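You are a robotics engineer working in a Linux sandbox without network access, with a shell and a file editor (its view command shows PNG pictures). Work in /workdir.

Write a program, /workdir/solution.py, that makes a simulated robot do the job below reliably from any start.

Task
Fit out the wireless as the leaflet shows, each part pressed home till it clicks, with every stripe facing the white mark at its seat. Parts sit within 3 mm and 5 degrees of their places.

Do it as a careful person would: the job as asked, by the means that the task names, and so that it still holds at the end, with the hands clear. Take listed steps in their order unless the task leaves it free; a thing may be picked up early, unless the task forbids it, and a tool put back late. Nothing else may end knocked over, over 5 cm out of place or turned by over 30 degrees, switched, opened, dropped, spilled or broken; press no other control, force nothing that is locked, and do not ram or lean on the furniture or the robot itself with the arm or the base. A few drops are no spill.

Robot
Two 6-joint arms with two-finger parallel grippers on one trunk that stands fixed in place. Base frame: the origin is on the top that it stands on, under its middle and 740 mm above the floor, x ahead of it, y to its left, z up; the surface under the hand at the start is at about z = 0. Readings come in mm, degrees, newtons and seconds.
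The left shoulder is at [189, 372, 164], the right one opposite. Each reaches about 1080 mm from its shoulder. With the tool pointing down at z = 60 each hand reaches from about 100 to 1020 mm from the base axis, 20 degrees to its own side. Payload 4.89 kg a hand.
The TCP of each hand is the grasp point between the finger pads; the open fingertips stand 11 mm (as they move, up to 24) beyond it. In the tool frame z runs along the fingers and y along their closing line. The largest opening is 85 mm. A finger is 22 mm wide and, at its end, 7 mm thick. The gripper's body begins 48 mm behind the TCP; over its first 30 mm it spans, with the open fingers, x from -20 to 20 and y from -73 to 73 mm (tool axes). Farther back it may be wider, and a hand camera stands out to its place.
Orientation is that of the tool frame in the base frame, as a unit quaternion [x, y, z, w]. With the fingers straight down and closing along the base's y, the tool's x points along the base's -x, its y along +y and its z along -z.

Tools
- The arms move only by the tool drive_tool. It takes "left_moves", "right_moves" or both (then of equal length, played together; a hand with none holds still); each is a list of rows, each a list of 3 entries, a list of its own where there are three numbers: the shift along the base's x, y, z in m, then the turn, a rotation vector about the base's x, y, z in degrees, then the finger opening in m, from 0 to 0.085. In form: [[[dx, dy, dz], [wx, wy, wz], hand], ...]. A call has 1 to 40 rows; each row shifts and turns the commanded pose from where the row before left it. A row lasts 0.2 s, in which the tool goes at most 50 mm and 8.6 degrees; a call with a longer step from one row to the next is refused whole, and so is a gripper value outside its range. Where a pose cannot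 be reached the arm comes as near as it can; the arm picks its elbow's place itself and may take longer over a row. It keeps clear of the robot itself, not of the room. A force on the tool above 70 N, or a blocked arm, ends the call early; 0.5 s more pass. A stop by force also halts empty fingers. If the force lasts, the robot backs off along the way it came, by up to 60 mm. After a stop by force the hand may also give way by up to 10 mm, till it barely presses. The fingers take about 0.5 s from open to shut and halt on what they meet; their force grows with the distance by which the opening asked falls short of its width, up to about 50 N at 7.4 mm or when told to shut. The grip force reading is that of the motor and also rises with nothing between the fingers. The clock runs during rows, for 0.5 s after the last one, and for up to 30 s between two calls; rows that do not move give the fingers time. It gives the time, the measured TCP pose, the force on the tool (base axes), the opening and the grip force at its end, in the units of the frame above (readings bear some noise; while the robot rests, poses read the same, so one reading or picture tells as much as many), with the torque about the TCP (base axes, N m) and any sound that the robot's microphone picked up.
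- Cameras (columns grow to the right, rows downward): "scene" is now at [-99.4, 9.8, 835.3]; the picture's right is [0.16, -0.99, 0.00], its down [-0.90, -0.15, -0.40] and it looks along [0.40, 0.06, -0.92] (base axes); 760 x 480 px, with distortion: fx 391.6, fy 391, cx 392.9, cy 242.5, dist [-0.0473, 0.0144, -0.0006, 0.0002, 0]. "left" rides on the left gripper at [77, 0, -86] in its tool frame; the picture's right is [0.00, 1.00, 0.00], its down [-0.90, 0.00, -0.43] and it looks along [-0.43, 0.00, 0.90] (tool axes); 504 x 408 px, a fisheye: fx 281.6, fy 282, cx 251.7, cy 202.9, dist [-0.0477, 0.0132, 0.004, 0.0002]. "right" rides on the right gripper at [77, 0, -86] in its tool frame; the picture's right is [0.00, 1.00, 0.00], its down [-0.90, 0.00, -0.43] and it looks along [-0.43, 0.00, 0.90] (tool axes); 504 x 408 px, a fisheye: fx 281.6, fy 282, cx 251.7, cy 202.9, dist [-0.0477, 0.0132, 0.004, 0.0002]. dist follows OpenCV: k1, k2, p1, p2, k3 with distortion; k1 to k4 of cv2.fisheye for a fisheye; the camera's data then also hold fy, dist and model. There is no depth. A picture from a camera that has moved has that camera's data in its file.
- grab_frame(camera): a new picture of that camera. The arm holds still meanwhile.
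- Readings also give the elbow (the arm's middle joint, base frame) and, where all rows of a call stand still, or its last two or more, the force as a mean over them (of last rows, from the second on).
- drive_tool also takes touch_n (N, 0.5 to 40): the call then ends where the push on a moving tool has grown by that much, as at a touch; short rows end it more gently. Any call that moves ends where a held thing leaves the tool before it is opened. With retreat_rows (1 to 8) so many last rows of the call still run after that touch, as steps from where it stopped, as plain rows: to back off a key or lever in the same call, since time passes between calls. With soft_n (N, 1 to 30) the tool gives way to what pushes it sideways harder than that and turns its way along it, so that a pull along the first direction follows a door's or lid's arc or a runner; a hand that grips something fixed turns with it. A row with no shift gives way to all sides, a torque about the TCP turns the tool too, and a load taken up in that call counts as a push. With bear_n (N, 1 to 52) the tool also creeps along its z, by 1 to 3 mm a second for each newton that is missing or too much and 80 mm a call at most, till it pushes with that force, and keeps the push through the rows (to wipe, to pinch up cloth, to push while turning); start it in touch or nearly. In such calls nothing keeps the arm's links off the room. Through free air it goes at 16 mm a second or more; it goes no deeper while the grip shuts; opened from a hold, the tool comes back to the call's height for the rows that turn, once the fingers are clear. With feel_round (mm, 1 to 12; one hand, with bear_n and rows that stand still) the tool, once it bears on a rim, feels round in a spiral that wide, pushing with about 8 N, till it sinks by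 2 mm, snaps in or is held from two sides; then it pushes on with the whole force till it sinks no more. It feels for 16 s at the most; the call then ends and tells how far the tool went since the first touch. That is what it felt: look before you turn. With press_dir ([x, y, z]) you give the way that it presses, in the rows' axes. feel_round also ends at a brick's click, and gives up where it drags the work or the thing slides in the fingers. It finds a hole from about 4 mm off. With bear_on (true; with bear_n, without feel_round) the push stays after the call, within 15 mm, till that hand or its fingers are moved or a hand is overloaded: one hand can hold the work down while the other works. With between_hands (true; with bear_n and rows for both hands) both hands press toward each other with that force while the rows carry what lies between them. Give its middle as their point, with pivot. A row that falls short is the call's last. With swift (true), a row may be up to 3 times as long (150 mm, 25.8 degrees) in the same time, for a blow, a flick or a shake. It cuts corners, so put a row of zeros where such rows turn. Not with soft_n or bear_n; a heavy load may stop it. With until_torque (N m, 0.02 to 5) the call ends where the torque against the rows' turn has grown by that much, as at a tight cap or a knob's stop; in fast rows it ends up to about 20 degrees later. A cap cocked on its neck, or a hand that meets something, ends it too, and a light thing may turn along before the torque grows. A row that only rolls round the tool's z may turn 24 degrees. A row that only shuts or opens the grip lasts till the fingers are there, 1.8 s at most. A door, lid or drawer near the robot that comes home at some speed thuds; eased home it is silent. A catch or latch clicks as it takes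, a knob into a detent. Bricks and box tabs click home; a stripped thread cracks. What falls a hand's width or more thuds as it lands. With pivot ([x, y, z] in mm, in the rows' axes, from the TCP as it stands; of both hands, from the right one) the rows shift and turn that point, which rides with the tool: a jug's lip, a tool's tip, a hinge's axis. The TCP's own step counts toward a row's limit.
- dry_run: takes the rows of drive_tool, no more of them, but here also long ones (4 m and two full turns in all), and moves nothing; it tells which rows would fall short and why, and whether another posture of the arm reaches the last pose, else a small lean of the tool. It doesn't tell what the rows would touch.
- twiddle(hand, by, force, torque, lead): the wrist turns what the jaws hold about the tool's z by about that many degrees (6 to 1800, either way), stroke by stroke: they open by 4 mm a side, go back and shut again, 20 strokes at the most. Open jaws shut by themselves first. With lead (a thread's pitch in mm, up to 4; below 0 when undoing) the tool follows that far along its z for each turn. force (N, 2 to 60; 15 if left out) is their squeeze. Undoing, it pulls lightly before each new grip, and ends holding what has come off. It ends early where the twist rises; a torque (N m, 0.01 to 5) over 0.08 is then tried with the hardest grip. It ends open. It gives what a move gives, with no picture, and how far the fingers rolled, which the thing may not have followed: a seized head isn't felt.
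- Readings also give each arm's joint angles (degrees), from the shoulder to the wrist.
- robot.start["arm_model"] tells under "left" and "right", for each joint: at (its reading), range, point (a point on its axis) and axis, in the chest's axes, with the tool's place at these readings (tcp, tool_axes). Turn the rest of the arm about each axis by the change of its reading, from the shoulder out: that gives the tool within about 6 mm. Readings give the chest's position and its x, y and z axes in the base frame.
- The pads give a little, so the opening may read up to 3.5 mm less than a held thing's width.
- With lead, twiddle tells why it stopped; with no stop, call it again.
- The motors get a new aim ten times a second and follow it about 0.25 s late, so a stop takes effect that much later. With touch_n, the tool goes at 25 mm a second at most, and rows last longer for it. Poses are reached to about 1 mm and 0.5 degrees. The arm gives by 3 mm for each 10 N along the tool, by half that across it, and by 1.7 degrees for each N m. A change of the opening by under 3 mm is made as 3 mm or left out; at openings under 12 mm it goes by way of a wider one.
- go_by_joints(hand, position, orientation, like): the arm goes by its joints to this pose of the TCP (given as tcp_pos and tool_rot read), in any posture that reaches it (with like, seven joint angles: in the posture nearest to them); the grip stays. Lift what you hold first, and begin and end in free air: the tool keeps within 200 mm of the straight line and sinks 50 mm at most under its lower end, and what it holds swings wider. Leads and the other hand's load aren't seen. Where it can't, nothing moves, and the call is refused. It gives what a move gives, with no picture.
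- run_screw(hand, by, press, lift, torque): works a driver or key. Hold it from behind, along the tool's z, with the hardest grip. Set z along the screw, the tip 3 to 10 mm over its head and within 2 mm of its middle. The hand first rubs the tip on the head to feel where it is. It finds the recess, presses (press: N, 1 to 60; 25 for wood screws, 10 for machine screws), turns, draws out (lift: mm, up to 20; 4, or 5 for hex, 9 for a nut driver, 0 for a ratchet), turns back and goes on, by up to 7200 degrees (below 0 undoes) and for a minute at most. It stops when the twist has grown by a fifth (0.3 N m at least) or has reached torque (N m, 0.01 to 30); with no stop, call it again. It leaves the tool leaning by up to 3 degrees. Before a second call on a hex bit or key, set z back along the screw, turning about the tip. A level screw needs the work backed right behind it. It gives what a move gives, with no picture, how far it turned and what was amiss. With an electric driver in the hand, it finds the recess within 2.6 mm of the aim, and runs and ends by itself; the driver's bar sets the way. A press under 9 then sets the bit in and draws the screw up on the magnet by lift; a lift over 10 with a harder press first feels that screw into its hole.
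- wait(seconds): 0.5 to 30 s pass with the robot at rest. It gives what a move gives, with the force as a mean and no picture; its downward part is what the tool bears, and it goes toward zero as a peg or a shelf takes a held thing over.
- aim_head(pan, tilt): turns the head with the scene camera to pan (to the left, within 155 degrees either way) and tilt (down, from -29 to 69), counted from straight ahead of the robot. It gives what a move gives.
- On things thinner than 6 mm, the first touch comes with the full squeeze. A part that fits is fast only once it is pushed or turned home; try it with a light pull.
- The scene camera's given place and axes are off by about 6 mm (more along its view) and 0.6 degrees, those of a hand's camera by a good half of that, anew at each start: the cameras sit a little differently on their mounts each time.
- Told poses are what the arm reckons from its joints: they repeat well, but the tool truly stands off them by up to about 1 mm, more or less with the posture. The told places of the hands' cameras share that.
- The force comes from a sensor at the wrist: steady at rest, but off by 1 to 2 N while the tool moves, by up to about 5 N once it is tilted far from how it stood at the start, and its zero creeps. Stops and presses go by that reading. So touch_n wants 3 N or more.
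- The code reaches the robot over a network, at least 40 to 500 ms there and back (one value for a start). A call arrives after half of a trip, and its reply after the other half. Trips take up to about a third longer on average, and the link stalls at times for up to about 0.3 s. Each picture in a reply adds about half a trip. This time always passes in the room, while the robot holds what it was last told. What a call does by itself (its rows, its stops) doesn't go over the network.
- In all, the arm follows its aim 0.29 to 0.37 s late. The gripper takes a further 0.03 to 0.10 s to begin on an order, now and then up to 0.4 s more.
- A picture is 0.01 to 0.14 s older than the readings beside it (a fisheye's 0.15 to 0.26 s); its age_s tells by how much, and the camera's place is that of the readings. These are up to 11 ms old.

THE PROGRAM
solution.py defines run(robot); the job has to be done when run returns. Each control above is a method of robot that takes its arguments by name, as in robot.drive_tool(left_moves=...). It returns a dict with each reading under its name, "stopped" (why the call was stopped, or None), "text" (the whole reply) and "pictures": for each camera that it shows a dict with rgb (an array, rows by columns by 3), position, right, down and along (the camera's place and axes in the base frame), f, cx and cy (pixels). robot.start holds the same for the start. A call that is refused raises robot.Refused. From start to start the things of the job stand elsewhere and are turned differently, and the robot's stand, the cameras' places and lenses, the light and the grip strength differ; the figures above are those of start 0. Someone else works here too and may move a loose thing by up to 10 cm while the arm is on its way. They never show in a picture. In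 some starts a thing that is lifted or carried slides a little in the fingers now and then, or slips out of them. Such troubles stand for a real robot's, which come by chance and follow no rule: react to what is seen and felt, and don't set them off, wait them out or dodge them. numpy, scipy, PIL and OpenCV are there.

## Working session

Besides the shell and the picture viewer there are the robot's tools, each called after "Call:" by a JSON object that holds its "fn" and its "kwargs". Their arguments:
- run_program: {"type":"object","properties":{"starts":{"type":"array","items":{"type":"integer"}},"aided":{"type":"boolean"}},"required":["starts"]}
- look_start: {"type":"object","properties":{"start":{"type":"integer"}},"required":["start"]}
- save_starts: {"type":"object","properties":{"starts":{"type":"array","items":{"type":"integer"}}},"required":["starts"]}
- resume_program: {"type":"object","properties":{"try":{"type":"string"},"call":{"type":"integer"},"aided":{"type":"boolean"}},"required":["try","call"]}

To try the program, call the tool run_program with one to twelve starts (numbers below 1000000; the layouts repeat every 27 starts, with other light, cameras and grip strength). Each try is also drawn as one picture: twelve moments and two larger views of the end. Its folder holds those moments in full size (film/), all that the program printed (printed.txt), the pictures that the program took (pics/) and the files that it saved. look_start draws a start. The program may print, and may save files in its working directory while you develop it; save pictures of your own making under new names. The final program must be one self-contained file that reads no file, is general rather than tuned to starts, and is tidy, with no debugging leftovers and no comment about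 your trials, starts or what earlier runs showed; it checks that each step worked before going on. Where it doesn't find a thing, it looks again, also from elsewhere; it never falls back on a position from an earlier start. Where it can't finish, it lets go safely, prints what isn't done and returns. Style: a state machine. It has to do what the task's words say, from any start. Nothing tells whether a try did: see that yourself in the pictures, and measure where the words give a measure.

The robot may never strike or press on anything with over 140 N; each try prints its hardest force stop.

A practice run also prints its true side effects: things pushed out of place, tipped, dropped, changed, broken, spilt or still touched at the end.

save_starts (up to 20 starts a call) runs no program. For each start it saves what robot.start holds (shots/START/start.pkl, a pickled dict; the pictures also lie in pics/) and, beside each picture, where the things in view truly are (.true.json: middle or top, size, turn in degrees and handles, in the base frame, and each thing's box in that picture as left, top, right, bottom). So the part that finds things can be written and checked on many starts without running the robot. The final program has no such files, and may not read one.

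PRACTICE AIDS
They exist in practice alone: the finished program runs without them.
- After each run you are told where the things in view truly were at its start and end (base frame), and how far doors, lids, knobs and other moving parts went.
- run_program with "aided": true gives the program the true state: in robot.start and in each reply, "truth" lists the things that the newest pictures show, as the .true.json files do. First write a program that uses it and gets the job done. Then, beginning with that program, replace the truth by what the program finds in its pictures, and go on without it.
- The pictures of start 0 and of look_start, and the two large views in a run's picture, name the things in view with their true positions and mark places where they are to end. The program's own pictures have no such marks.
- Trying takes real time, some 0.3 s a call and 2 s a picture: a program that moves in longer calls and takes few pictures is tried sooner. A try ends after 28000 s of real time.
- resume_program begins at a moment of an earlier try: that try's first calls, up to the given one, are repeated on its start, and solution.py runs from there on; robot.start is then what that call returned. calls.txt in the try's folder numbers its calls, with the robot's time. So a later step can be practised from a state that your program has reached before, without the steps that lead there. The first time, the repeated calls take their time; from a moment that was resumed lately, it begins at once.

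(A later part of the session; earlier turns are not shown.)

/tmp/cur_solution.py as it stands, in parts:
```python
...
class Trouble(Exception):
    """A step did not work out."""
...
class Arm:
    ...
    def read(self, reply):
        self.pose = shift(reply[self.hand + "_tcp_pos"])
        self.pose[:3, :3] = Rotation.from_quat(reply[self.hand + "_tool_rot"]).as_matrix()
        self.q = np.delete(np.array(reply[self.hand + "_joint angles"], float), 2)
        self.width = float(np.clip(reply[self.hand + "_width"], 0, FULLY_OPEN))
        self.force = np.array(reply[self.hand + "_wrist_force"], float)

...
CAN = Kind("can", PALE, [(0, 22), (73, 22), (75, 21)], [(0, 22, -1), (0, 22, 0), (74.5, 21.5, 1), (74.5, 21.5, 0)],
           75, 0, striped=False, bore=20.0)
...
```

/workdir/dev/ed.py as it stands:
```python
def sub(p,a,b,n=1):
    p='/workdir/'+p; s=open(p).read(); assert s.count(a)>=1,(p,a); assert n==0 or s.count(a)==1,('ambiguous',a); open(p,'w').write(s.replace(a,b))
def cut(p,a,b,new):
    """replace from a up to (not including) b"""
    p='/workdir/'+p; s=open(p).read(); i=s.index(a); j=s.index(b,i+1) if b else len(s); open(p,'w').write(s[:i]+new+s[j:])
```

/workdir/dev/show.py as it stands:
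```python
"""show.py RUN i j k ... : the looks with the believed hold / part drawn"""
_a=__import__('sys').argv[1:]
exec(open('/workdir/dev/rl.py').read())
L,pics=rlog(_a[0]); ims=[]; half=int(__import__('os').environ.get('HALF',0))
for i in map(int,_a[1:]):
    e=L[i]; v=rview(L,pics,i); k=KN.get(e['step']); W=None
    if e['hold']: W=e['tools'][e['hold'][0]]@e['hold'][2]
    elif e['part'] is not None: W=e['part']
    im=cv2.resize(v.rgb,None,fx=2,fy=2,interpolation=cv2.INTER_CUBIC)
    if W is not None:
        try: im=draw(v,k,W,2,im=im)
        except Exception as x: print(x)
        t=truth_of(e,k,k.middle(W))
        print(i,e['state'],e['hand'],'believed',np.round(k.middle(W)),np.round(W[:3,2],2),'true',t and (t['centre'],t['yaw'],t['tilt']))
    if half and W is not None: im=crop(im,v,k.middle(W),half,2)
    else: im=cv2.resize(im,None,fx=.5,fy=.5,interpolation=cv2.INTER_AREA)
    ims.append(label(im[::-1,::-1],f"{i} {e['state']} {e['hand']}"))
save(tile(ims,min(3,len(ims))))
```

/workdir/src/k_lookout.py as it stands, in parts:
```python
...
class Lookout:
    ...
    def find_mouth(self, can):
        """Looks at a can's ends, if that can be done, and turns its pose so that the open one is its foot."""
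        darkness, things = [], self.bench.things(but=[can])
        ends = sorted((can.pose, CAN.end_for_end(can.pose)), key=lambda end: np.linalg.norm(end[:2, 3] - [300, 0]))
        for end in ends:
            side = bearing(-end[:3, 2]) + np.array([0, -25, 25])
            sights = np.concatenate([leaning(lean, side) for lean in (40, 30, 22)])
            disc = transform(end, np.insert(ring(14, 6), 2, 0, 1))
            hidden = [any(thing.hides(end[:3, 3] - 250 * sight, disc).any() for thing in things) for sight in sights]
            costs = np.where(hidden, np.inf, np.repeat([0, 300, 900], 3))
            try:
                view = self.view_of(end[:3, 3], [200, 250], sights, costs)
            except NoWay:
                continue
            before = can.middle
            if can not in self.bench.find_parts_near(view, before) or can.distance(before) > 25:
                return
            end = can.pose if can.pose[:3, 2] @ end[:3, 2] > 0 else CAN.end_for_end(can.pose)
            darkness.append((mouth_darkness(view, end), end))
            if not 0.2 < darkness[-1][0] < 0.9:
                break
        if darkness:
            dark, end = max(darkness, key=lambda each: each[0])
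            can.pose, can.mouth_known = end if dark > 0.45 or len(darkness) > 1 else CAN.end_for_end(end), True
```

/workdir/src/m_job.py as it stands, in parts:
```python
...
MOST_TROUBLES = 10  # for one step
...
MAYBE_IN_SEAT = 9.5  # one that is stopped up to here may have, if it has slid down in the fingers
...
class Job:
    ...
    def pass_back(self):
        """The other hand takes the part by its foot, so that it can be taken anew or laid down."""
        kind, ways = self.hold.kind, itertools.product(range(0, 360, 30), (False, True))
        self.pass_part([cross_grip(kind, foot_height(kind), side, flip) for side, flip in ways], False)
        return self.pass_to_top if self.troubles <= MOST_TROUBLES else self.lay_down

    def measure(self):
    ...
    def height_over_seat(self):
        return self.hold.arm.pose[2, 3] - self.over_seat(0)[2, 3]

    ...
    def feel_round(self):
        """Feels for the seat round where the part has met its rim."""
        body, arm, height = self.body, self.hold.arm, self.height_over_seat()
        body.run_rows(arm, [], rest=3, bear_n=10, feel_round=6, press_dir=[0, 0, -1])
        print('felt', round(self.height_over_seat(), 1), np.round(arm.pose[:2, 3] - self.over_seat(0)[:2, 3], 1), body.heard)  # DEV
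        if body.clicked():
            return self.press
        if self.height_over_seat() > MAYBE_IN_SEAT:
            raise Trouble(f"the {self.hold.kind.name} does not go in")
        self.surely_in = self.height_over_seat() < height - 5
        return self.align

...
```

View /workdir/v/a.png

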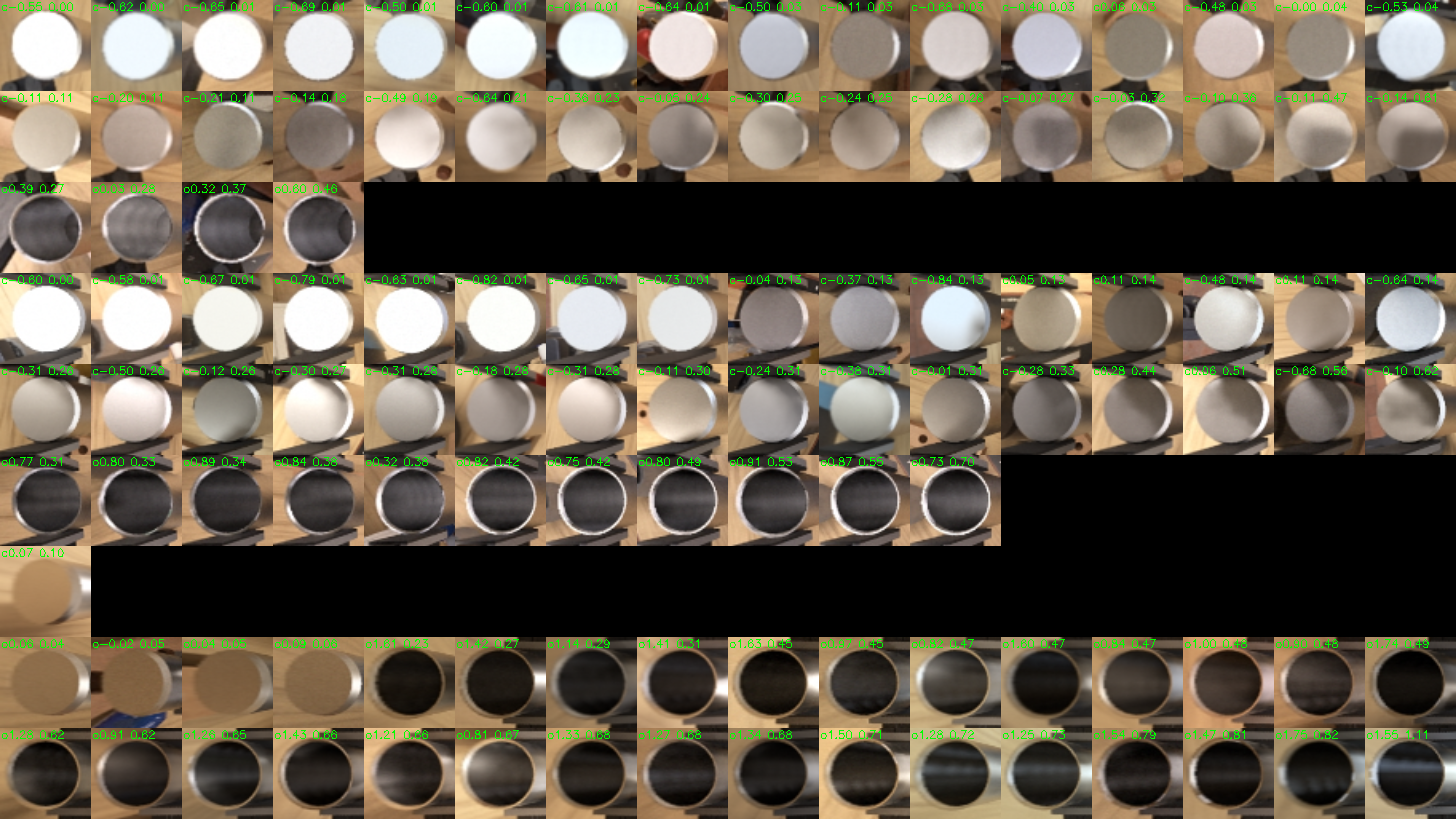

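```bash
cd /workdir && python3 - <<'E'
exec(open('/workdir/dev/ed.py').read())
sub('src/k_lookout.py','end if dark > 0.45 or','end if dark > 0.3 or')
sub('src/m_job.py','''        return self.pass_to_top if self.troubles <= MOST_TROUBLES else self.lay_down
''','''        return self.lay_down if self.only_moving or self.troubles > MOST_TROUBLES else self.pass_to_top
''')
sub('src/m_job.py','''        if self.height_over_seat() > MAYBE_IN_SEAT:
            raise Trouble(f"the {self.hold.kind.name} does not go in")
''','''        if self.hold.kind is CAN and self.height_over_seat() > self.step.entry - 5:
            self.only_moving = True  # it may be the wrong way up, so it is laid down and looked at anew
        if self.height_over_seat() > MAYBE_IN_SEAT:
            raise Trouble(f"the {self.hold.kind.name} does not go in")
''')
E
grep -n "" runs/028_start78/trace.txt | sed -n '/next_step grey/,/next_step blue/p' | cut -c1-200 | head -50; HALF=0 python3 dev/show.py 028_start78 43 44 45 46 47 48 49 50 51
```

```text
78:[374s cpu31 #43] next_step grey valve
79:[374s cpu31 #43] approach 
80:[393s cpu34 #44] grasp 
81:  refit 0.72
82:[404s cpu35 #45] pass_to_top 
83:pass_to_top: the hands can't meet
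84:[404s cpu35 #45] recover 
85:[405s cpu35 #45] lay_down 
86:[416s cpu36 #45] approach 
87:[420s cpu36 #46] grasp 
88:  refit 0.76
89:[430s cpu37 #47] pass_to_top 
90:pass_to_top: the hands can't meet
91:[449s cpu46 #47] recover 
92:[453s cpu46 #47] lay_down 
93:[464s cpu46 #47] approach 
94:[467s cpu46 #48] grasp 
95:  refit 0.76
96:[477s cpu47 #49] pass_to_top 
97:pass_to_top: the hands can't meet
98:[496s cpu55 #49] recover 
99:[499s cpu55 #49] lay_down 
100:[510s cpu56 #49] approach 
101:[513s cpu56 #50] grasp 
102:  refit 0.76
103:[523s cpu57 #51] pass_to_top 
104:  refit 0.75
105:[544s cpu58 #53] measure 
106:  sight 0.85
107:  sight 0.82
108:  sight 0.86
109:  sight 0.84
110:stripes [[55.1, 1.01], [73.23, 0.03], [37.81, 0.04]] expected 92.0 seen 92.8 1.22
111:[568s cpu60 #57] come_over_seat 
112:[573s cpu60 #58] lower 
113:touch at 2.0 [-0.7  0.1  0.2] 
114:[584s cpu60 #59] align 
115:[585s cpu60 #59] centre_key 
116:   TEXT None ["left joints allow a turn about the tool's z of: [240.0, -100.0]"]
117:   TEXT stopped in row 19 (left hand): the torque grew by the amount asked; the commanded pose is now the measured one ["left joints allow a turn about the tool's z of: [250.0, -90.0]", 'stopped i
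118:key 15.5 [-0.3  0.7  1. ]
119:   TEXT None ["left joints allow a turn about the tool's z of: [230.0, -120.0]"]
120:   TEXT stopped in row 19 (left hand): the torque grew by the amount asked; the commanded pose is now the measured one ["left joints allow a turn about the tool's z of: [220.0, -120.0]", 'stopped 
121:key -15.5 [-0.1 -0.8  0.4]
122:keymid -0.0
123:[601s cpu60 #59] press 
124:  push -0.1 [-0.7  1.2  7.1] 
125:  push -0.3 [-2.   3.3 16.5] 
126:  push -1.4 [-1.8  4.5 24.4] snap
127:[609s cpu60 #59] inspect 
43 approach right believed [237. 275.  17.] [-0.79 -0.61  0.08] true ([235.0, 275.0, 18.0], 107.0, 87)
44 grasp right believed [203. 269.  78.] [-0.81 -0.59  0.06] true ([202.0, 269.0, 79.0], 108.0, 87)
45 approach right believed [409. 110.  17.] [-0.86  0.5   0.05] true ([407.0, 109.0, 18.0], -99.0, 87)
46 grasp right believed [412. 107.  87.] [-0.87  0.5   0.04] true ([410.0, 108.0, 87.0], -97.0, 86)
47 approach right believed [ 480. -415.   17.] [0.5  0.86 0.05] true ([480.0, -414.0, 18.0], 170.0, 87)
48 grasp right believed [ 480. -416.   87.] [0.5  0.86 0.05] true ([480.0, -415.0, 88.0], 172.0, 87)
49 approach right believed [ 480. -414.   17.] [0.49 0.87 0.05] true ([478.0, -414.0, 18.0], 170.0, 87)
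50 grasp right believed [ 478. -417.   87.] [0.51 0.86 0.05] true ([478.0, -417.0, 87.0], 171.0, 87)
51 pass_to_top right believed [ 414. -272.  158.] [0.45 0.54 0.71] true ([413.0, -272.0, 158.0], -89.0, 45)
```

View /workdir/v/a.png

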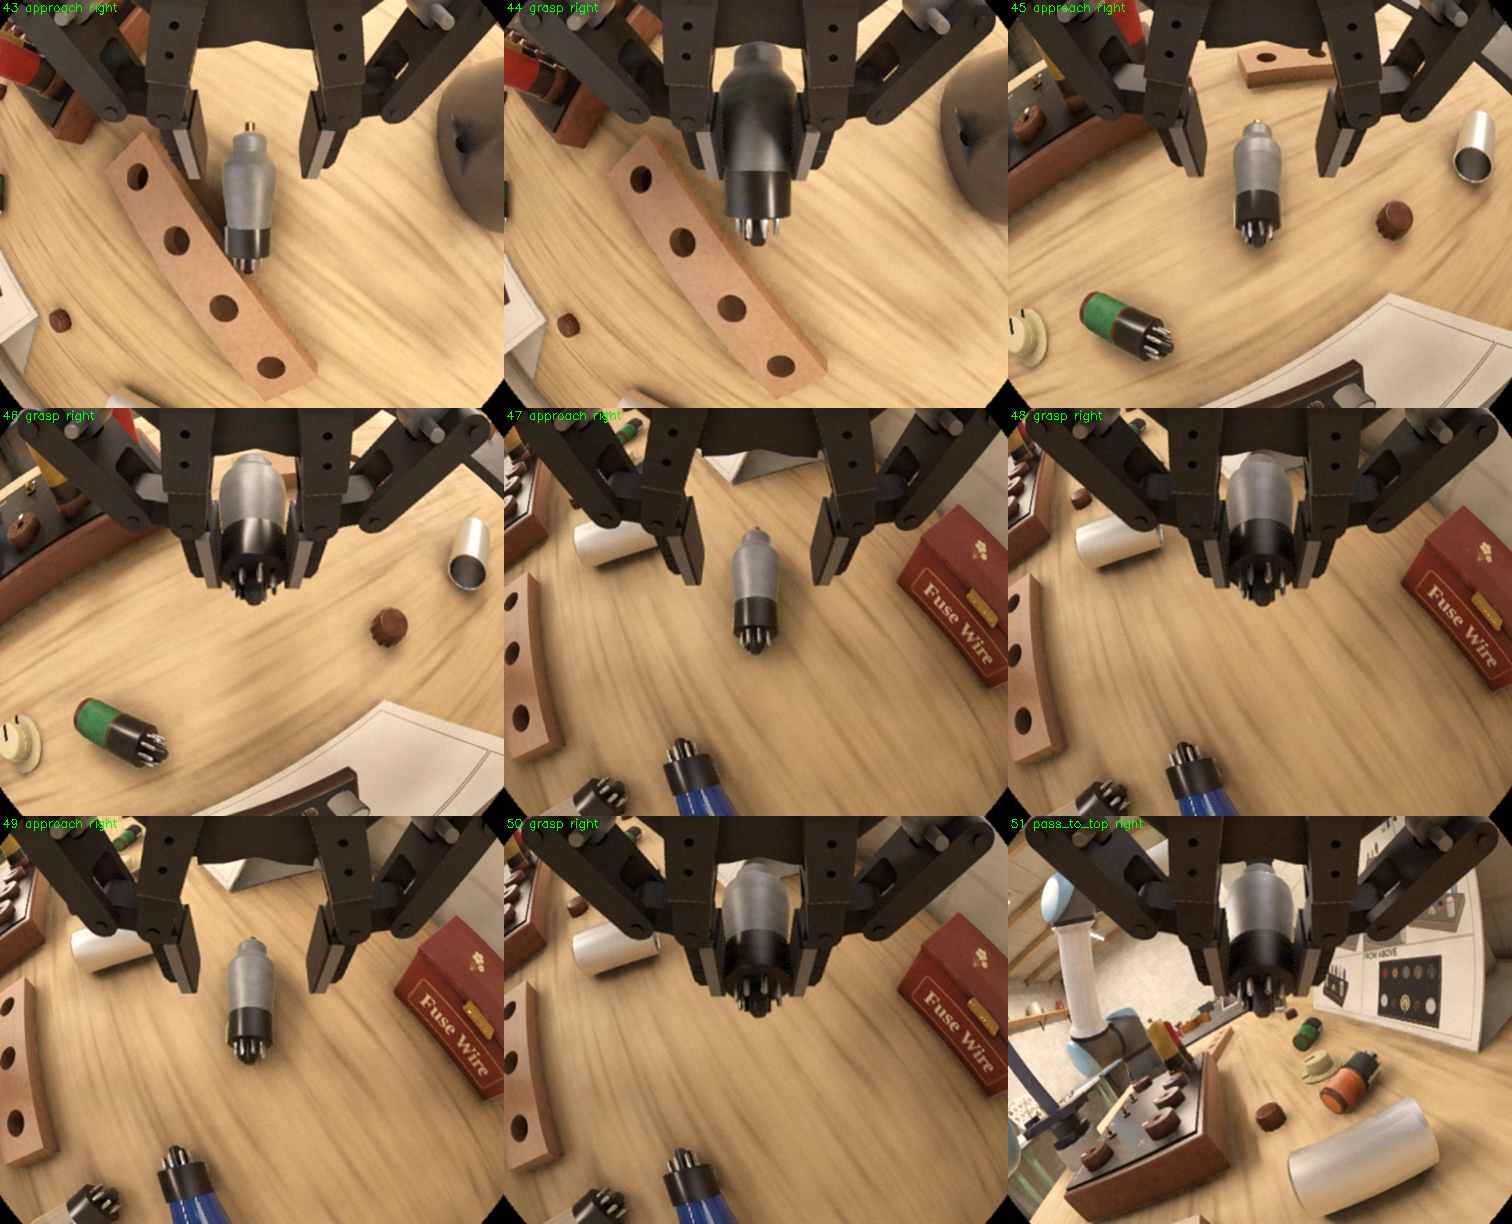

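```bash
cd /workdir && cat src/e_motion.py
```

```text
# ---------------------------------------------------------------- moving

class Trouble(Exception):
    """A step did not work out."""


class Lost(Trouble):
    """A part is not where it was thought to be."""


class Shifted(Trouble):
    """A part does not sit in the hand as it was thought to."""


class NoWay(Trouble):
    """No free way leads to a pose; nothing has been run into."""


NO_BALLS = np.zeros((0, 4))
TRANSIT_GAP, ARMS_GAP = 25.0, 32.0
GIVE = 0.43  # mm that an arm gives for each newton of a downward push
HARDEST_PUSH = 52.0
CRAMPED = np.array([10, 10, 10, 10, 25, 6])  # degrees from the limits
STRETCHED = 28.0  # degrees of the elbow
SHOULDER_GAP = 6.0
PARKED = np.array([[j1, j2, j3, j2 + j3, 90.0, 0.0] for j1 in range(-80, 101, 20)
                   for j2 in (-25, -10, 5, 20) for j3 in (30, 50, 70, 90, 105) if 10 < j2 + j3 < 95])


class Arm:
    """What is known of one arm: its readings, the opening it was told and what it holds."""

    def __init__(self, hand, start):
        self.hand, self.other = hand, None
        self.read(start)
        self.opening, self.load = FULLY_OPEN, NO_BALLS
        self.shunned = []  # postures to which no way was found
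        self.caution = 0.0  # added to the margins once the arm has fallen short
        self.stop = JOINT_LOW[0]  # how far the first joint can swing outward once all parts are seated
        self.camera = Camera(start["pictures"][hand], self.pose)
        self.side = 1 if hand == "left" else -1

    def read(self, reply):
        self.pose = shift(reply[self.hand + "_tcp_pos"])
        self.pose[:3, :3] = Rotation.from_quat(reply[self.hand + "_tool_rot"]).as_matrix()
        self.q = np.delete(np.array(reply[self.hand + "_joint angles"], float), 2)
        self.width = float(np.clip(reply[self.hand + "_width"], 0, FULLY_OPEN))
        self.force = np.array(reply[self.hand + "_wrist_force"], float)

    @property
    def roll(self):
        """How far the last joint is turned about the tool's z."""
        return -self.side * self.q[5]

    def tool_balls(self):
        return np.concatenate([hand_balls(self.width), self.load])

    def balls(self, q=None, tool=None):
        """The links and the hand with its load, as they stand or at each row of q."""
        poses = self.pose if q is None else tool_poses(self.hand, q)
        tool = place_balls(poses, self.tool_balls() if tool is None else tool)
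        return np.concatenate([link_balls(self.hand, self.q if q is None else q), tool], 1)

    def room_to_robot(self, balls):
        """Room beyond the margins that the links and the hand need to the robot's body."""
        links, tool, own = balls[:, :ALL_LINKS], balls[:, ALL_LINKS:], column(self.hand)
        return np.min([ball_gap(tool, links[:, :NEAR_LINKS]) - 25,
                       ball_gap(links[:, FAR_LINKS + 3:], links[:, :NEAR_LINKS - 3]) - 25,
                       solid_gap(links[:, FAR_LINKS:], own) - 28, solid_gap(tool, own) - 21,
                       solid_gap(balls, column(self.other.hand) + MAST) - 22], 0) - self.caution

    def spare_room(self, balls, solids):
        """The least of that room and of what the links have to spare to the solids."""
        return np.min([self.room_to_robot(balls), solid_gap(balls[:, 3:ALL_LINKS], solids) - 15,
                       solid_gap(balls[:, 2:3], solids) - SHOULDER_GAP], 0)

    def find_stop(self, solids):
        """Notes how far outward the shoulder can swing before it meets one of the solids."""
        q = np.outer(np.arange(JOINT_LOW[0], 30), np.eye(6)[0])
        barred = solid_gap(link_balls(self.hand, q)[:, 2:3], solids) < SHOULDER_GAP + 2
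        self.stop = q[barred, 0].max(initial=JOINT_LOW[0])

    def at_ease(self, q, spare=0.0):
        """Whether each posture is neither past the stop nor stretched out, with so much to spare."""
        return (q[..., 0] >= self.stop + spare) & (q[..., 2] > STRETCHED + spare)

    def travel_cost(self, q):
        """The length of the way to each posture, with extras for those near the joints' limits or not at ease."""
        cramped = np.maximum(CRAMPED - np.minimum(q - JOINT_LOW, JOINT_HIGH - q), 0).sum(-1)
        return np.linalg.norm((q - self.q) * JOINT_TRAVEL, axis=-1) + 25 * cramped + 2e4 * ~self.at_ease(q)

    def reach(self, poses, back=0.0):
        """Joint angles for the poses; NaN unless the hand can also draw back from them by so much."""
        q = joint_angles(self.hand, poses)
        if back:
            q[~(np.abs(joint_angles(self.hand, poses @ shift(-Z * back)) - q).max(1) < 60)] = np.nan
        for posture in self.shunned:
            q[np.abs(q - posture)[:, :5].max(1) < 12] = np.nan
        return q

    def fits(self, q, solids, gap, tool=None):
        """Whether the arm has room at each posture, with this gap round its hand."""
        balls = self.balls(q, tool)
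        roomy = (self.spare_room(balls, solids) > 0) & (solid_gap(balls[:, ALL_LINKS:], solids) > gap)
        return roomy & ~np.isnan(q[:, 0])


def first(count, items):
    return list(itertools.islice(items, count))


def in_order(costs, test, most=1500):
    """The indices that pass the test, the cheapest first; the test is given them in batches."""
    order = np.argsort(costs)[:min(most, np.isfinite(costs).sum())]
    for begin in range(0, len(order), 40):
        batch = order[begin:begin + 40]
        yield from batch[test(batch)]


def joint_line(a, b, step):
    count = max(1, int(np.ceil(np.linalg.norm((b - a) * JOINT_TRAVEL) / step)))
    return a + np.arange(1, count + 1)[:, None] / count * (b - a)


def pose_line(a, b, step=45.0):
    move, rotvec = difference(a, b)
    return between(a, b, max(1, int(np.ceil(max(np.linalg.norm(move) / step, np.linalg.norm(rotvec) / 8)))))


def as_rows(start, poses):
    """Steps (shift, turn) that lead through the poses, each as long as a row may be."""
    steps, last = [], start
    for pose, following in zip(poses, list(poses[1:]) + [None]):
        if following is not None:
            move, rotvec = difference(last, following)
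            if np.linalg.norm(move) < 45 and np.linalg.norm(rotvec) < 8:
                continue
        for part in pose_line(last, pose):
            steps.append(difference(last, part))
            last = part
    return steps


class Body:
    """The two arms: reads them, plans their ways past the things on the bench, and drives them."""

    def __init__(self, robot, bench):
        self.robot, self.bench = robot, bench
        self.left, self.right = self.arms = [Arm(hand, robot.start) for hand in HANDS]
        self.left.other, self.right.other = self.right, self.left
        self.rng = np.random.default_rng(0)
        self.stopped, self.heard = None, ""

    def run_rows(self, arm, steps, rest=2, **options):
        """Plays the steps, then rests. Returns whether they ran to their end."""
        steps = list(steps) + [(np.zeros(3), np.zeros(3))] * rest
        rows = [[(move / 1000).tolist(), rotvec.tolist(), arm.opening / 1000] for move, rotvec in steps]
        for begin in range(0, len(rows), 40):
            reply = self.robot.drive_tool(**{arm.hand + "_moves": rows[begin:begin + 40]}, **options)
            for each in self.arms:
                each.read(reply)
            self.stopped = reply["stopped"]
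            self.heard += str(reply.get("heard") or "")
            for each in self.arms:
                if len(each.load) and each.width < 8:
                    each.load = NO_BALLS
                    raise Trouble(f"a part slipped out of the {each.hand} hand")
            if self.stopped:
                return False
        return True

    def forget_shunned(self):
        self.left.shunned, self.right.shunned = [], []

    def clicked(self):
        return "snap" in self.heard or "click" in self.heard

    def follow(self, arm, poses, rest=2, **options):
        """Drives through the poses; anything that keeps the hand from the last is trouble."""
        if not self.run_rows(arm, as_rows(arm.pose, poses), rest, **options):
            raise Trouble(f"the {arm.hand} arm was stopped: {self.stopped}")
        move, rotvec = difference(arm.pose, poses[-1])
        if np.linalg.norm(move) > 8 or np.linalg.norm(rotvec) > 4:
            arm.caution = min(arm.caution + 8, 24)
            raise NoWay(f"the {arm.hand} arm fell short")

    def glide(self, arm, goal, rest=2, **options):
        self.follow(arm, pose_line(arm.pose, goal), rest, **options)

    def settle(self, arm, goal):
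        """Takes out what is left of the way to a pose."""
        move, rotvec = difference(arm.pose, goal)
        if np.linalg.norm(move) > 0.4 or np.linalg.norm(rotvec) > 0.25:
            self.glide(arm, goal)

    def feel(self, arm, goal, force):
        """Goes slowly toward a pose. Returns whether a touch ended the way."""
        return not self.run_rows(arm, as_rows(arm.pose, pose_line(arm.pose, goal, 20)), touch_n=force)

    def push_home(self, arm, free, most_way):
        """Pushes down harder and harder, yielding sideways, till a click. Free is the force read in free air.

        Returns whether it clicked; it gives up once the hand has sunk by most_way, or at the hardest push.
        """
        top = arm.pose[2, 3]
        while not self.clicked() and arm.force[2] - free[2] < HARDEST_PUSH and top - arm.pose[2, 3] < most_way:
            step = np.append(np.clip(0.05 * (arm.force - free)[:2], -0.4, 0.4), -2.0)
            if not self.run_rows(arm, [(step, np.zeros(3))] * 2, rest=1):
                break
            print('  push', round(arm.pose[2, 3] - top, 1), arm.force, self.heard)  # DEV
        self.ease_off(arm, free)
        return self.clicked()

    def ease_off(self, arm, free):
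        """Raises the hand till it no longer pushes down."""
        self.run_rows(arm, [(Z * (GIVE * max(arm.force[2] - free[2], 0) + 0.4), np.zeros(3))], rest=2)

    def swivel(self, arm, axis, angle, step=4.0, **options):
        """Turns the hand about the upright through a point. Returns whether it got all the way."""
        turns = spins(np.linspace(0, angle, int(np.ceil(abs(angle) / step)) + 1))
        poses = shift(axis) @ turns @ shift(-axis) @ arm.pose
        return self.run_rows(arm, [difference(a, b) for a, b in zip(poses, poses[1:])], **options)

    def roll(self, arm, angle):
        """Rolls the hand to this angle of its last joint."""
        by = angle - arm.roll
        count = int(np.ceil(abs(by) / 20))
        if count and not self.run_rows(arm, [(np.zeros(3), arm.pose[:3, 2] * by / count)] * count, 3):
            raise Trouble(f"the {arm.hand} hand was stopped: {self.stopped}")

    def set_opening(self, arm, opening):
        opening = float(np.clip(opening, 0, FULLY_OPEN))
        if abs(opening - arm.opening) > 0.5:
            arm.opening = opening
            self.run_rows(arm, [], rest=3)

    def look(self, arm):
        picture = self.robot.grab_frame(camera=arm.hand)["pictures"][arm.hand]
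        balls = np.concatenate([each.balls(tool=hand_balls(each.width))[0] for each in self.arms])
        return View(arm.camera, picture, balls)

    def route(self, arm, goal, mind_other):
        """Joint angles along a free way to the goal's, or None. The margins are less only near a tight end."""
        solids, tool, other = self.bench.solids(), arm.tool_balls(), arm.other.balls()

        def gaps(q):
            balls = arm.balls(q, tool)
            return np.stack([arm.spare_room(balls, solids), solid_gap(balls[:, ALL_LINKS:], solids),
                             ball_gap(balls, other) if mind_other else np.full(len(q), 60.0)], 1)

        ends = np.array([arm.q, goal])
        at_ends, margins = gaps(ends) - 2, [0.0, TRANSIT_GAP, ARMS_GAP + arm.caution]
        for widening in (0.08, 0.0):
            def free(q):
                away = np.linalg.norm((q[:, None] - ends) * JOINT_TRAVEL, axis=2, keepdims=True)
                return np.all(gaps(q) >= np.minimum(margins, (at_ends + widening * away).min(1)), 1)

            way = self.find_way(arm, goal, free)
            if way is not None:
                return way
        return None

    def find_way(self, arm, goal, free):
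        """The straight way by the joints, or else the shortest detour, whose postures are all free; or None."""
        direct = joint_line(arm.q, goal, 30)
        if free(direct).all():
            return direct
        nodes = self.waypoints(arm, goal)
        nodes = np.concatenate([[arm.q, goal], nodes[free(nodes)]])
        lengths = np.linalg.norm((nodes[:, None] - nodes) * JOINT_TRAVEL, axis=2) + 60
        lengths[0, 1] = lengths[1, 0] = np.inf
        passed = set()
        for _ in range(120):
            before = dijkstra(lengths, indices=1, return_predecessors=True)[1]
            if before[0] < 0:
                break
            chain = [0]
            while chain[-1] != 1:
                chain.append(before[chain[-1]])
            for a, b in zip(chain, chain[1:]):
                if (a, b) not in passed:
                    if not free(joint_line(nodes[a], nodes[b], 30)).all():
                        lengths[a, b] = lengths[b, a] = np.inf
                        break
                    passed.add((a, b))
            else:
                return np.concatenate([joint_line(nodes[a], nodes[b], 30) for a, b in zip(chain, chain[1:])])
        return None

    def waypoints(self, arm, goal):
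        """Postures that a detour may pass: the ends and the way between them, raised and scattered."""
        shares = np.concatenate([[0, 0, 0, 1, 1, 1], self.rng.uniform(0, 1, 60)])[:, None]
        q = arm.q + shares * (goal - arm.q)
        q[6:] += self.rng.normal(0, 1, (60, 6)) * [12, 8, 8, 10, 8, 15]
        poses = tool_poses(arm.hand, q)
        poses[:, 2, 3] += np.concatenate([[50, 120, 220] * 2, self.rng.uniform(0, 220, 60)])
        q = joint_angles(arm.hand, poses)
        return q[~np.isnan(q[:, 0])]

    def go_along(self, arm, way, last, rest):
        fine = np.concatenate([joint_line(a, b, 8) for a, b in zip([arm.q, *way], way)])
        poses = tool_poses(arm.hand, fine)
        poses[-1] = poses[-1] if last is None else last
        self.follow(arm, poses, rest)

    def make_way(self, arm, balls):
        """Parks the arm clear of the balls (n x k x 4), unless it is clear of them already."""
        balls = balls[::max(1, len(balls) // 12)][None, :, :].reshape(1, -1, 4)
        if ball_gap(arm.balls(), balls, 80.0)[0] >= 48 + arm.other.caution:
            return
        parked = PARKED.copy()
        parked[:, 5] = arm.q[5]
        parked = parked[arm.fits(parked, self.bench.solids(), TRANSIT_GAP)]
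        places = arm.balls(parked)
        gap = np.minimum(ball_gap(places, balls, 80.0), ball_gap(places, arm.other.balls(), 80.0))
        cost = np.where(gap > ARMS_GAP, arm.travel_cost(parked) - 30 * gap, np.inf)
        for best in np.argsort(cost)[:3]:
            way = self.route(arm, parked[best], True) if np.isfinite(cost[best]) else None
            if way is not None:
                return self.go_along(arm, way, None, 1)

    def travel(self, arm, goal, rest=2, keep_other=False, then=None):
        """Goes to a pose by a free way. The other arm makes way, also for the poses in then, unless it is kept."""
        q = joint_angles(arm.hand, goal)[0]
        way = None if np.isnan(q[0]) else self.route(arm, q, keep_other)
        if way is not None and not keep_other:
            swept = arm.balls(way)
            later = [] if then is None else [arm.balls(joint_angles(arm.hand, then))]
            self.make_way(arm.other, np.concatenate([swept[::-1]] + later))
            gaps = ball_gap(swept, arm.other.balls())
            if gaps.min() < ARMS_GAP + arm.caution:
                way = self.route(arm, q, True) if gaps[-1] > TRANSIT_GAP else None
        if way is None:
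            arm.shunned += [] if keep_other else [q]
            raise NoWay(f"no free way for the {arm.hand} arm")
        self.go_along(arm, way, goal, rest)

    def travel_to_any(self, goals, **options):
        """Goes to the first of the goals (arm, pose) to which there is a way, and returns that arm."""
        for arm, pose in itertools.islice(goals, 6):
            try:
                self.travel(arm, pose, **options)
                return arm
            except NoWay:
                continue
        raise NoWay("no place to go to can be reached")

    def viewpoints(self, arms, target, distances, sights, costs=0.0, holder=None, held=None):
        """Arms and poses that show the target along one of the sights, the handiest first.

        The costs go with the sights. The arm keeps clear of the balls in holder and held, the sight of the former.
        """
        yaws, solids = np.arange(0, 360, 24), self.bench.solids()
        costs = np.tile(np.repeat(np.broadcast_to(costs, len(sights)), len(yaws)), len(distances))

        def options(arm):
            poses = arm.camera.aims(target, distances, sights, yaws)
            q, eyes = arm.reach(poses), (poses @ arm.camera.mount)[:, :3, 3]

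            def test(batch):
                balls, out = arm.balls(q[batch]), eyes[batch] - target
                sight = beads(target + 45 * unit(out), target + 0.7 * out, 6, 14)
                good = arm.fits(q[batch], solids, TRANSIT_GAP - 5) & (ball_gap(sight, balls[:, :ALL_LINKS]) > 10)
                good &= solid_gap(sight, TRUNK + self.bench.tall_things()) > 0
                if holder is not None:
                    good &= ball_gap(balls, np.concatenate([holder, held])[None]) > ARMS_GAP + arm.caution
                    good &= ball_gap(sight, holder[None]) > 0
                return good

            total = arm.travel_cost(q) + costs
            return ((total[i], arm.hand, i, arm, poses[i]) for i in in_order(total, test))

        return (option[-2:] for option in heapq.merge(*map(options, arms)))
```

```bash
cd /workdir && cat src/j_grips.py; cat dev/mock.py | head -60
```

```text
# ---------------------------------------------------------------- choosing grips and places

APPROACH = 70.0  # the straight way along the fingers to a grip
RELEASE = 8.0  # how much the fingers open to let a seated part go
ALL_ROUND = spins(range(0, 360, 6))


@dataclass
class Grip:
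    """A way to hold a part: the tool's pose in the part's frame, and the hand's opening on the way there."""
    tool: np.ndarray
    width: float
    opening: float
    cost: float = 0.0


def cross_grip(kind, height, side, flip=False, pitch=0.0, depth=10.0):
    """The fingers come from this side of the part and reach past its axis by depth."""
    width = kind.width_at(height - 10, height + 10)
    tips = frame(Z * height, -heading(side), Z if flip else -Z) @ turn(Y * pitch) @ shift(Z * depth)
    tool = tips @ shift(-Z * fingertip(width))
    return Grip(tool, width, width + 22, 4 * flip + 0.25 * abs(pitch) + 1.6 * (10 - depth))


def top_grip(kind, roll, pitch=0.0):
    """The fingers come from the part's top; a pitch turns the hand about the middle of what they hold."""
    width = kind.width_at(kind.hold - 22, kind.hold + 12)
    tool = frame(Z * (kind.hold - 16), -Z, heading(roll)) @ turn(Y * pitch) @ shift(-Z * (16 + 0.15 * abs(pitch)))
    return Grip(tool, width, width + 20, 0.8 * abs(pitch))


def foot_height(kind):
    """Where a part is best held crosswise."""
    return 23.0 if kind.plugs else 17.0


@lru_cache(3)
def pick_grips(kind, top_free, balanced=False):
    """The grips for a part that rests on the bench; with top_free, those that leave its top to the other hand.

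    They favour its foot; without top_free, or if balanced, its middle.
    """
    if kind.lies:
        best, grips = foot_height(kind) if top_free and not balanced else kind.length / 2, []
        heights = np.arange(foot_height(kind) - 6, kind.hold - 36, 6) if top_free else np.arange(15, kind.hold - 4, 8)
        sides, pitches = (0, -12, 12, -24, 24), (0, -15, 15, -30, 30, -45, 45)
        for height, side, *rest in itertools.product(heights, sides, (False, True), pitches, (10, 5)):
            grips.append(cross_grip(kind, height, side, *rest))
            grips[-1].cost += 0.4 * abs(side) + (0.6 if top_free else 0.15) * abs(height - best)
    else:
        grips = [top_grip(kind, roll, pitch) for roll in range(0, 360, 10) for pitch in (0, -12, 12, -24, 24, -36, 36)]
    return with_openings(grips)


def with_openings(grips):
    """Each of the grips, with the hand opened wide and, for tight places, less so."""
    spares = [(22, 0, 0), (12, 0, 4), (12, -3, 6), (12, 3, 6), (6, 0, 10)]  # opening beyond the width, offset, cost
    return [Grip(grip.tool @ shift(Y * aside), grip.width, grip.width + spare, grip.cost + cost)
            for grip in grips for spare, aside, cost in spares]


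def landings(kind, held):
    """Poses at the origin in which a held part can be set down, the best first; if need be it touches with an edge."""
    for slope in (0, -12, 12, -24, 24, -36, 36) if kind.lies else (0, -15, -30, -42, kind.side_lean - 90):
        poses = kind.resting(0, 0, 0, slope) @ ALL_ROUND
        yield poses[np.argmin((poses @ inverse(held))[:, 2, 2])]


def turning_grips(part):
    """The grips across a toppled part that lean so far that the hand can set it down turned toward its usual rest."""
    kind, grips = part.kind, []
    heights = [SKIRT / 2] if kind is DIAL else kind.length / 2 + np.array([0, -4, 4])
    for height, *rest in itertools.product(heights, (False, True), range(-75, 76, 15), (10, 5, 2)):
        grip = cross_grip(kind, height, 0, *rest)
        for landing in landings(kind, inverse(grip.tool)):
            tool, left = landing @ grip.tool, kind.askew(landing)
            lowest = bounds(place_balls(tool, hand_balls(grip.width)))[0][0, 2]
            if left < kind.askew(part.pose) - 40 and lowest > 1.5 and angle_between(tool[:3, 2], -Z) < 50:
                grips += [replace(grip, tool=spin @ grip.tool, cost=grip.cost + left) for spin in ALL_ROUND[::3]]
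                break
    return with_openings(grips)


def plan_pick(arms, bench, part, grips, useful=None, least_gap=2.0, favoured=None):
    """The arm and the grip that take a resting part best, or None; useful(arm, grip) may rule some out."""
    tools = part.pose @ np.array([grip.tool for grip in grips])
    solids = bench.solids(but=[part])
    floor, others, own = solids[:1], solids[1:], part.kind.solids(part.pose)
    options = [(arm, arm.reach(tools, APPROACH)) for arm in arms]
    costs = [grip.cost - 4 * (grip is favoured) for grip in grips]
    costs = np.concatenate([arm.travel_cost(q) / 100 + costs for arm, q in options])
    order = np.argsort(costs)[:np.isfinite(costs).sum()]
    best_cost, best = np.inf, None
    for begin in range(0, len(order), 200):
        batch = order[begin:begin + 200]
        if costs[batch[0]] > best_cost:
            break
        chosen = batch % len(grips)
        opened = np.array([hand_balls(grips[i].opening) for i in chosen])
        shut = np.array([hand_balls(grips[i].width) for i in chosen])
        for balls in (opened, shut):
            balls[..., :3] = balls[..., :3] @ tools[chosen, :3, :3].transpose(0, 2, 1) + tools[chosen, None, :3, 3]
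        gap = np.minimum(solid_gap(opened, others, 12.0), solid_gap(opened, own, 12.0) + 4)
        good = (gap > least_gap) & (solid_gap(shut, floor) > 1.5)
        total = np.where(good, costs[batch] + 0.5 * np.maximum(9 - gap, 0) ** 2, np.inf)
        for k in np.argsort(total):
            if total[k] >= best_cost:
                break
            (arm, _), grip = options[batch[k] // len(grips)], grips[chosen[k]]
            way = arm.reach(tools[chosen[k]] @ np.array([shift(-Z * back) for back in (0, 12, 30, APPROACH)]))
            hand = hand_balls(grip.opening)
            if arm.fits(way, solids, min(least_gap, 1.0), hand).all():
                cost = total[k] + max(12 - arm.room_to_robot(arm.balls(way, hand)).min(), 0)
                if cost < best_cost and (not useful or useful(arm, grip)):
                    best_cost, best = cost, (arm, grip)
    return best


def seat_costs(arm, bench, tools, width, hover):
    """The cost of each of the tool poses over a seat; infinite where the arm can't come down to it from the hover."""
    solids, hand = bench.solids(), hand_balls(width + RELEASE)
    q = [arm.reach(shift(Z * height) @ tools) for height in (0, hover / 3, hover)]
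    good = np.abs(q[0] - q[2]).max(1) < 60
    for postures in q:
        good[good] = ~np.isnan(postures[good, 0])
        if good.any():
            good[good] = arm.fits(postures[good], solids, 2.0, hand)
    costs = np.full(len(tools), np.inf)
    if good.any():
        gap = solid_gap(place_balls(tools[good], hand), solids, 15.0)
        costs[good] = arm.travel_cost(q[2][good]) + 60 * (15 - gap)
    return costs


def meeting_poses(bench, upper):
    """Poses in mid-air for a part whose top leans toward the upper arm, and what speaks against each."""
    places = np.array(list(itertools.product((230, 310, 390), range(-300, 301, 100), (120, 180, 250))), float)
    places = places[solid_gap(np.insert(places, 3, 0, 1)[:, None], bench.solids(), 99.0) > 65]
    axes = np.concatenate([-leaning(lean, upper.side * np.array([50, 70, 90, 115, 140])) for lean in (30, 45, 60)])
    turns = (np.array([frame(0 * Z, axis) for axis in axes])[:, None] @ spins(range(0, 360, 20))).reshape(-1, 4, 4)
    poses = np.tile(turns, (len(places), 1, 1))
    poses[:, :3, 3] = np.repeat(places, len(turns), 0)
    over_case = case_solids(bench.case)[0].distance(poses[:, :3, 3] * [1, 1, 0]) < 50
    return poses, 2 * poses[:, 2, 3] + 500 * over_case + 5 * np.abs(angle_between(poses[:, :3, 2], Z) - 45)


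def plan_pass(giver, bench, held, grips, upper):
    """Ways to pass a part on: its pose in mid-air and the taker's grip, the best first."""
    taker, solids = giver.other, bench.solids()
    giving = place_balls(inverse(held), np.concatenate([hand_balls(giver.width), hand_balls(giver.width + 22)]))
    backs = np.array([shift(-Z * back) for back in (0, 20, 45)])
    gaps = [ball_gap(place_balls(grip.tool @ backs, hand_balls(grip.opening)), giving).min() for grip in grips]
    grips = [(grip, 30 * grip.cost + 60 * max(12 - gap, 0)) for grip, gap in zip(grips, gaps) if gap > 3]
    if not grips:
        return
    poses, costs = meeting_poses(bench, upper)
    tools = poses @ inverse(held)
    q = giver.reach(tools, APPROACH)
    keep = ~np.isnan(q[:, 0]) & (tools[:, 2, 2] < -0.4)
    poses, q, costs = poses[keep], q[keep], costs[keep] + giver.travel_cost(q[keep])
    taking = np.concatenate([taker.reach(poses @ grip.tool, APPROACH) for grip, _ in grips])
    total = np.concatenate([costs + cost for _, cost in grips]) + taker.travel_cost(taking)
    total[np.concatenate([poses @ grip.tool for grip, _ in grips])[:, 2, 2] > -0.4] = np.inf
    hand, apart = hand_balls(grips[0][0].opening), ARMS_GAP + max(giver.caution, taker.caution)

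    def test(batch):
        gives, takes = q[batch % len(q)], taking[batch]
        good = giver.fits(gives, solids, TRANSIT_GAP) & taker.fits(takes, solids, TRANSIT_GAP, hand)
        if good.any():
            a, b = giver.balls(gives[good]), taker.balls(takes[good], hand)
            backed = [arm.reach(tool_poses(arm.hand, at[good]) @ shift(-Z * APPROACH))
                      for arm, at in ((giver, gives), (taker, takes))]
            good[good] = ((np.minimum(ball_gap(a[:, :ALL_LINKS], b), ball_gap(a, b[:, :ALL_LINKS])) > apart)
                          & giver.fits(backed[0], solids, 15) & taker.fits(backed[1], solids, 15, hand))
        return good

    for i in in_order(total, test, 4000):
        yield poses[i % len(q)], grips[i // len(q)][0]


def plan_resting(arm, bench, kind, held):
    """Poses on free wood where the arm can lay a part down, the best first."""
    places = grid(np.arange(200, 481, 35), np.arange(-450, 451, 35), 20).reshape(-1, 3)
    solids = bench.solids()
    room = solid_gap(np.insert(places, 3, 0, 1)[:, None], solids[1:] + TRUNK, 110.0)
    places = places[np.argsort(0.05 * np.abs(places[:, 1]) - room)[:12]]
    places = np.array([upright([x, y, 0], yaw) for x, y, _ in places for yaw in range(0, 360, 30)])
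    hand = hand_balls(arm.width + 16)
    for landing in landings(kind, held):
        poses = places @ landing
        tools = poses @ inverse(held)
        q = arm.reach(tools, APPROACH)
        gaps = solid_gap(place_balls(tools, np.concatenate([hand, arm.load])), solids[1:], 50.0)
        q[gaps < 10] = np.nan
        for i in in_order(arm.travel_cost(q) - 40 * gaps, lambda batch: arm.fits(q[batch], solids, 1.0, hand)):
            yield poses[i]
"""kinematic stand-in for the robot (no pictures)"""
import pickle,json,numpy as np
from scipy.spatial.transform import Rotation as Rot
class Mock:
    class Refused(Exception): pass
    def __init__(s,S,start,truth=None):
        s.S=S; s.start=pickle.load(open(f'/workdir/shots/{start}/start.pkl','rb')); s.r=dict(s.start); s.t=0; s.truth=truth or json.load(open(f'/workdir/shots/{start}/pics/000_scene.true.json'))['things']
        s.pose={}; s.mount={}; s.calls=0; s.hold={}
        for h in('left','right'):
            P=np.eye(4); P[:3,3]=s.start[h+'_tcp_pos']; P[:3,:3]=Rot.from_quat(s.start[h+'_tool_rot']).as_matrix(); s.pose[h]=P
            s.mount[h]=np.linalg.inv(P)@S['picture_pose'](s.start['pictures'][h])
    def drive_tool(s,left_moves=None,right_moves=None,**k):
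        s.r=dict(s.r); s.r['stopped']=None; s.calls+=1
        for h,rows in(('left',left_moves),('right',right_moves)):
            if not rows: continue
            assert len(rows)<=40
            P=s.pose[h]
            for d,w,o in rows:
                assert np.linalg.norm(d)<=.05 and (np.linalg.norm(w)<=8.6 or np.linalg.norm(w)<=24 and np.linalg.norm(d)<1e-6),(d,w)
                P=P.copy(); P[:3,3]+=np.array(d)*1000; P[:3,:3]=Rot.from_rotvec(w,degrees=True).as_matrix()@P[:3,:3]; s.t+=.2
            s.t+=.8; q=s.S["joint_angles"](h,P)[0]
            if np.isnan(q[0]): print("mock: short"); continue
            s.pose[h]=P
            s.r[h+'_tcp_pos']=P[:3,3]; s.r[h+'_tool_rot']=Rot.from_matrix(P[:3,:3]).as_quat(); s.r[h+'_joint angles']=np.insert(q,2,0); s.r[h+'_width']=o*1000 if o>0 else s.hold[h]
        s.r['time']=s.t
        return s.r
    def grab_frame(s,camera):
        C=s.pose[camera]@s.mount[camera]; p=dict(s.start['pictures'][camera]); p.update(position=C[:3,3],right=C[:3,0],down=C[:3,1],along=C[:3,2]); s.t+=1
        return dict(pictures={camera:p},truth=s.truth)
```

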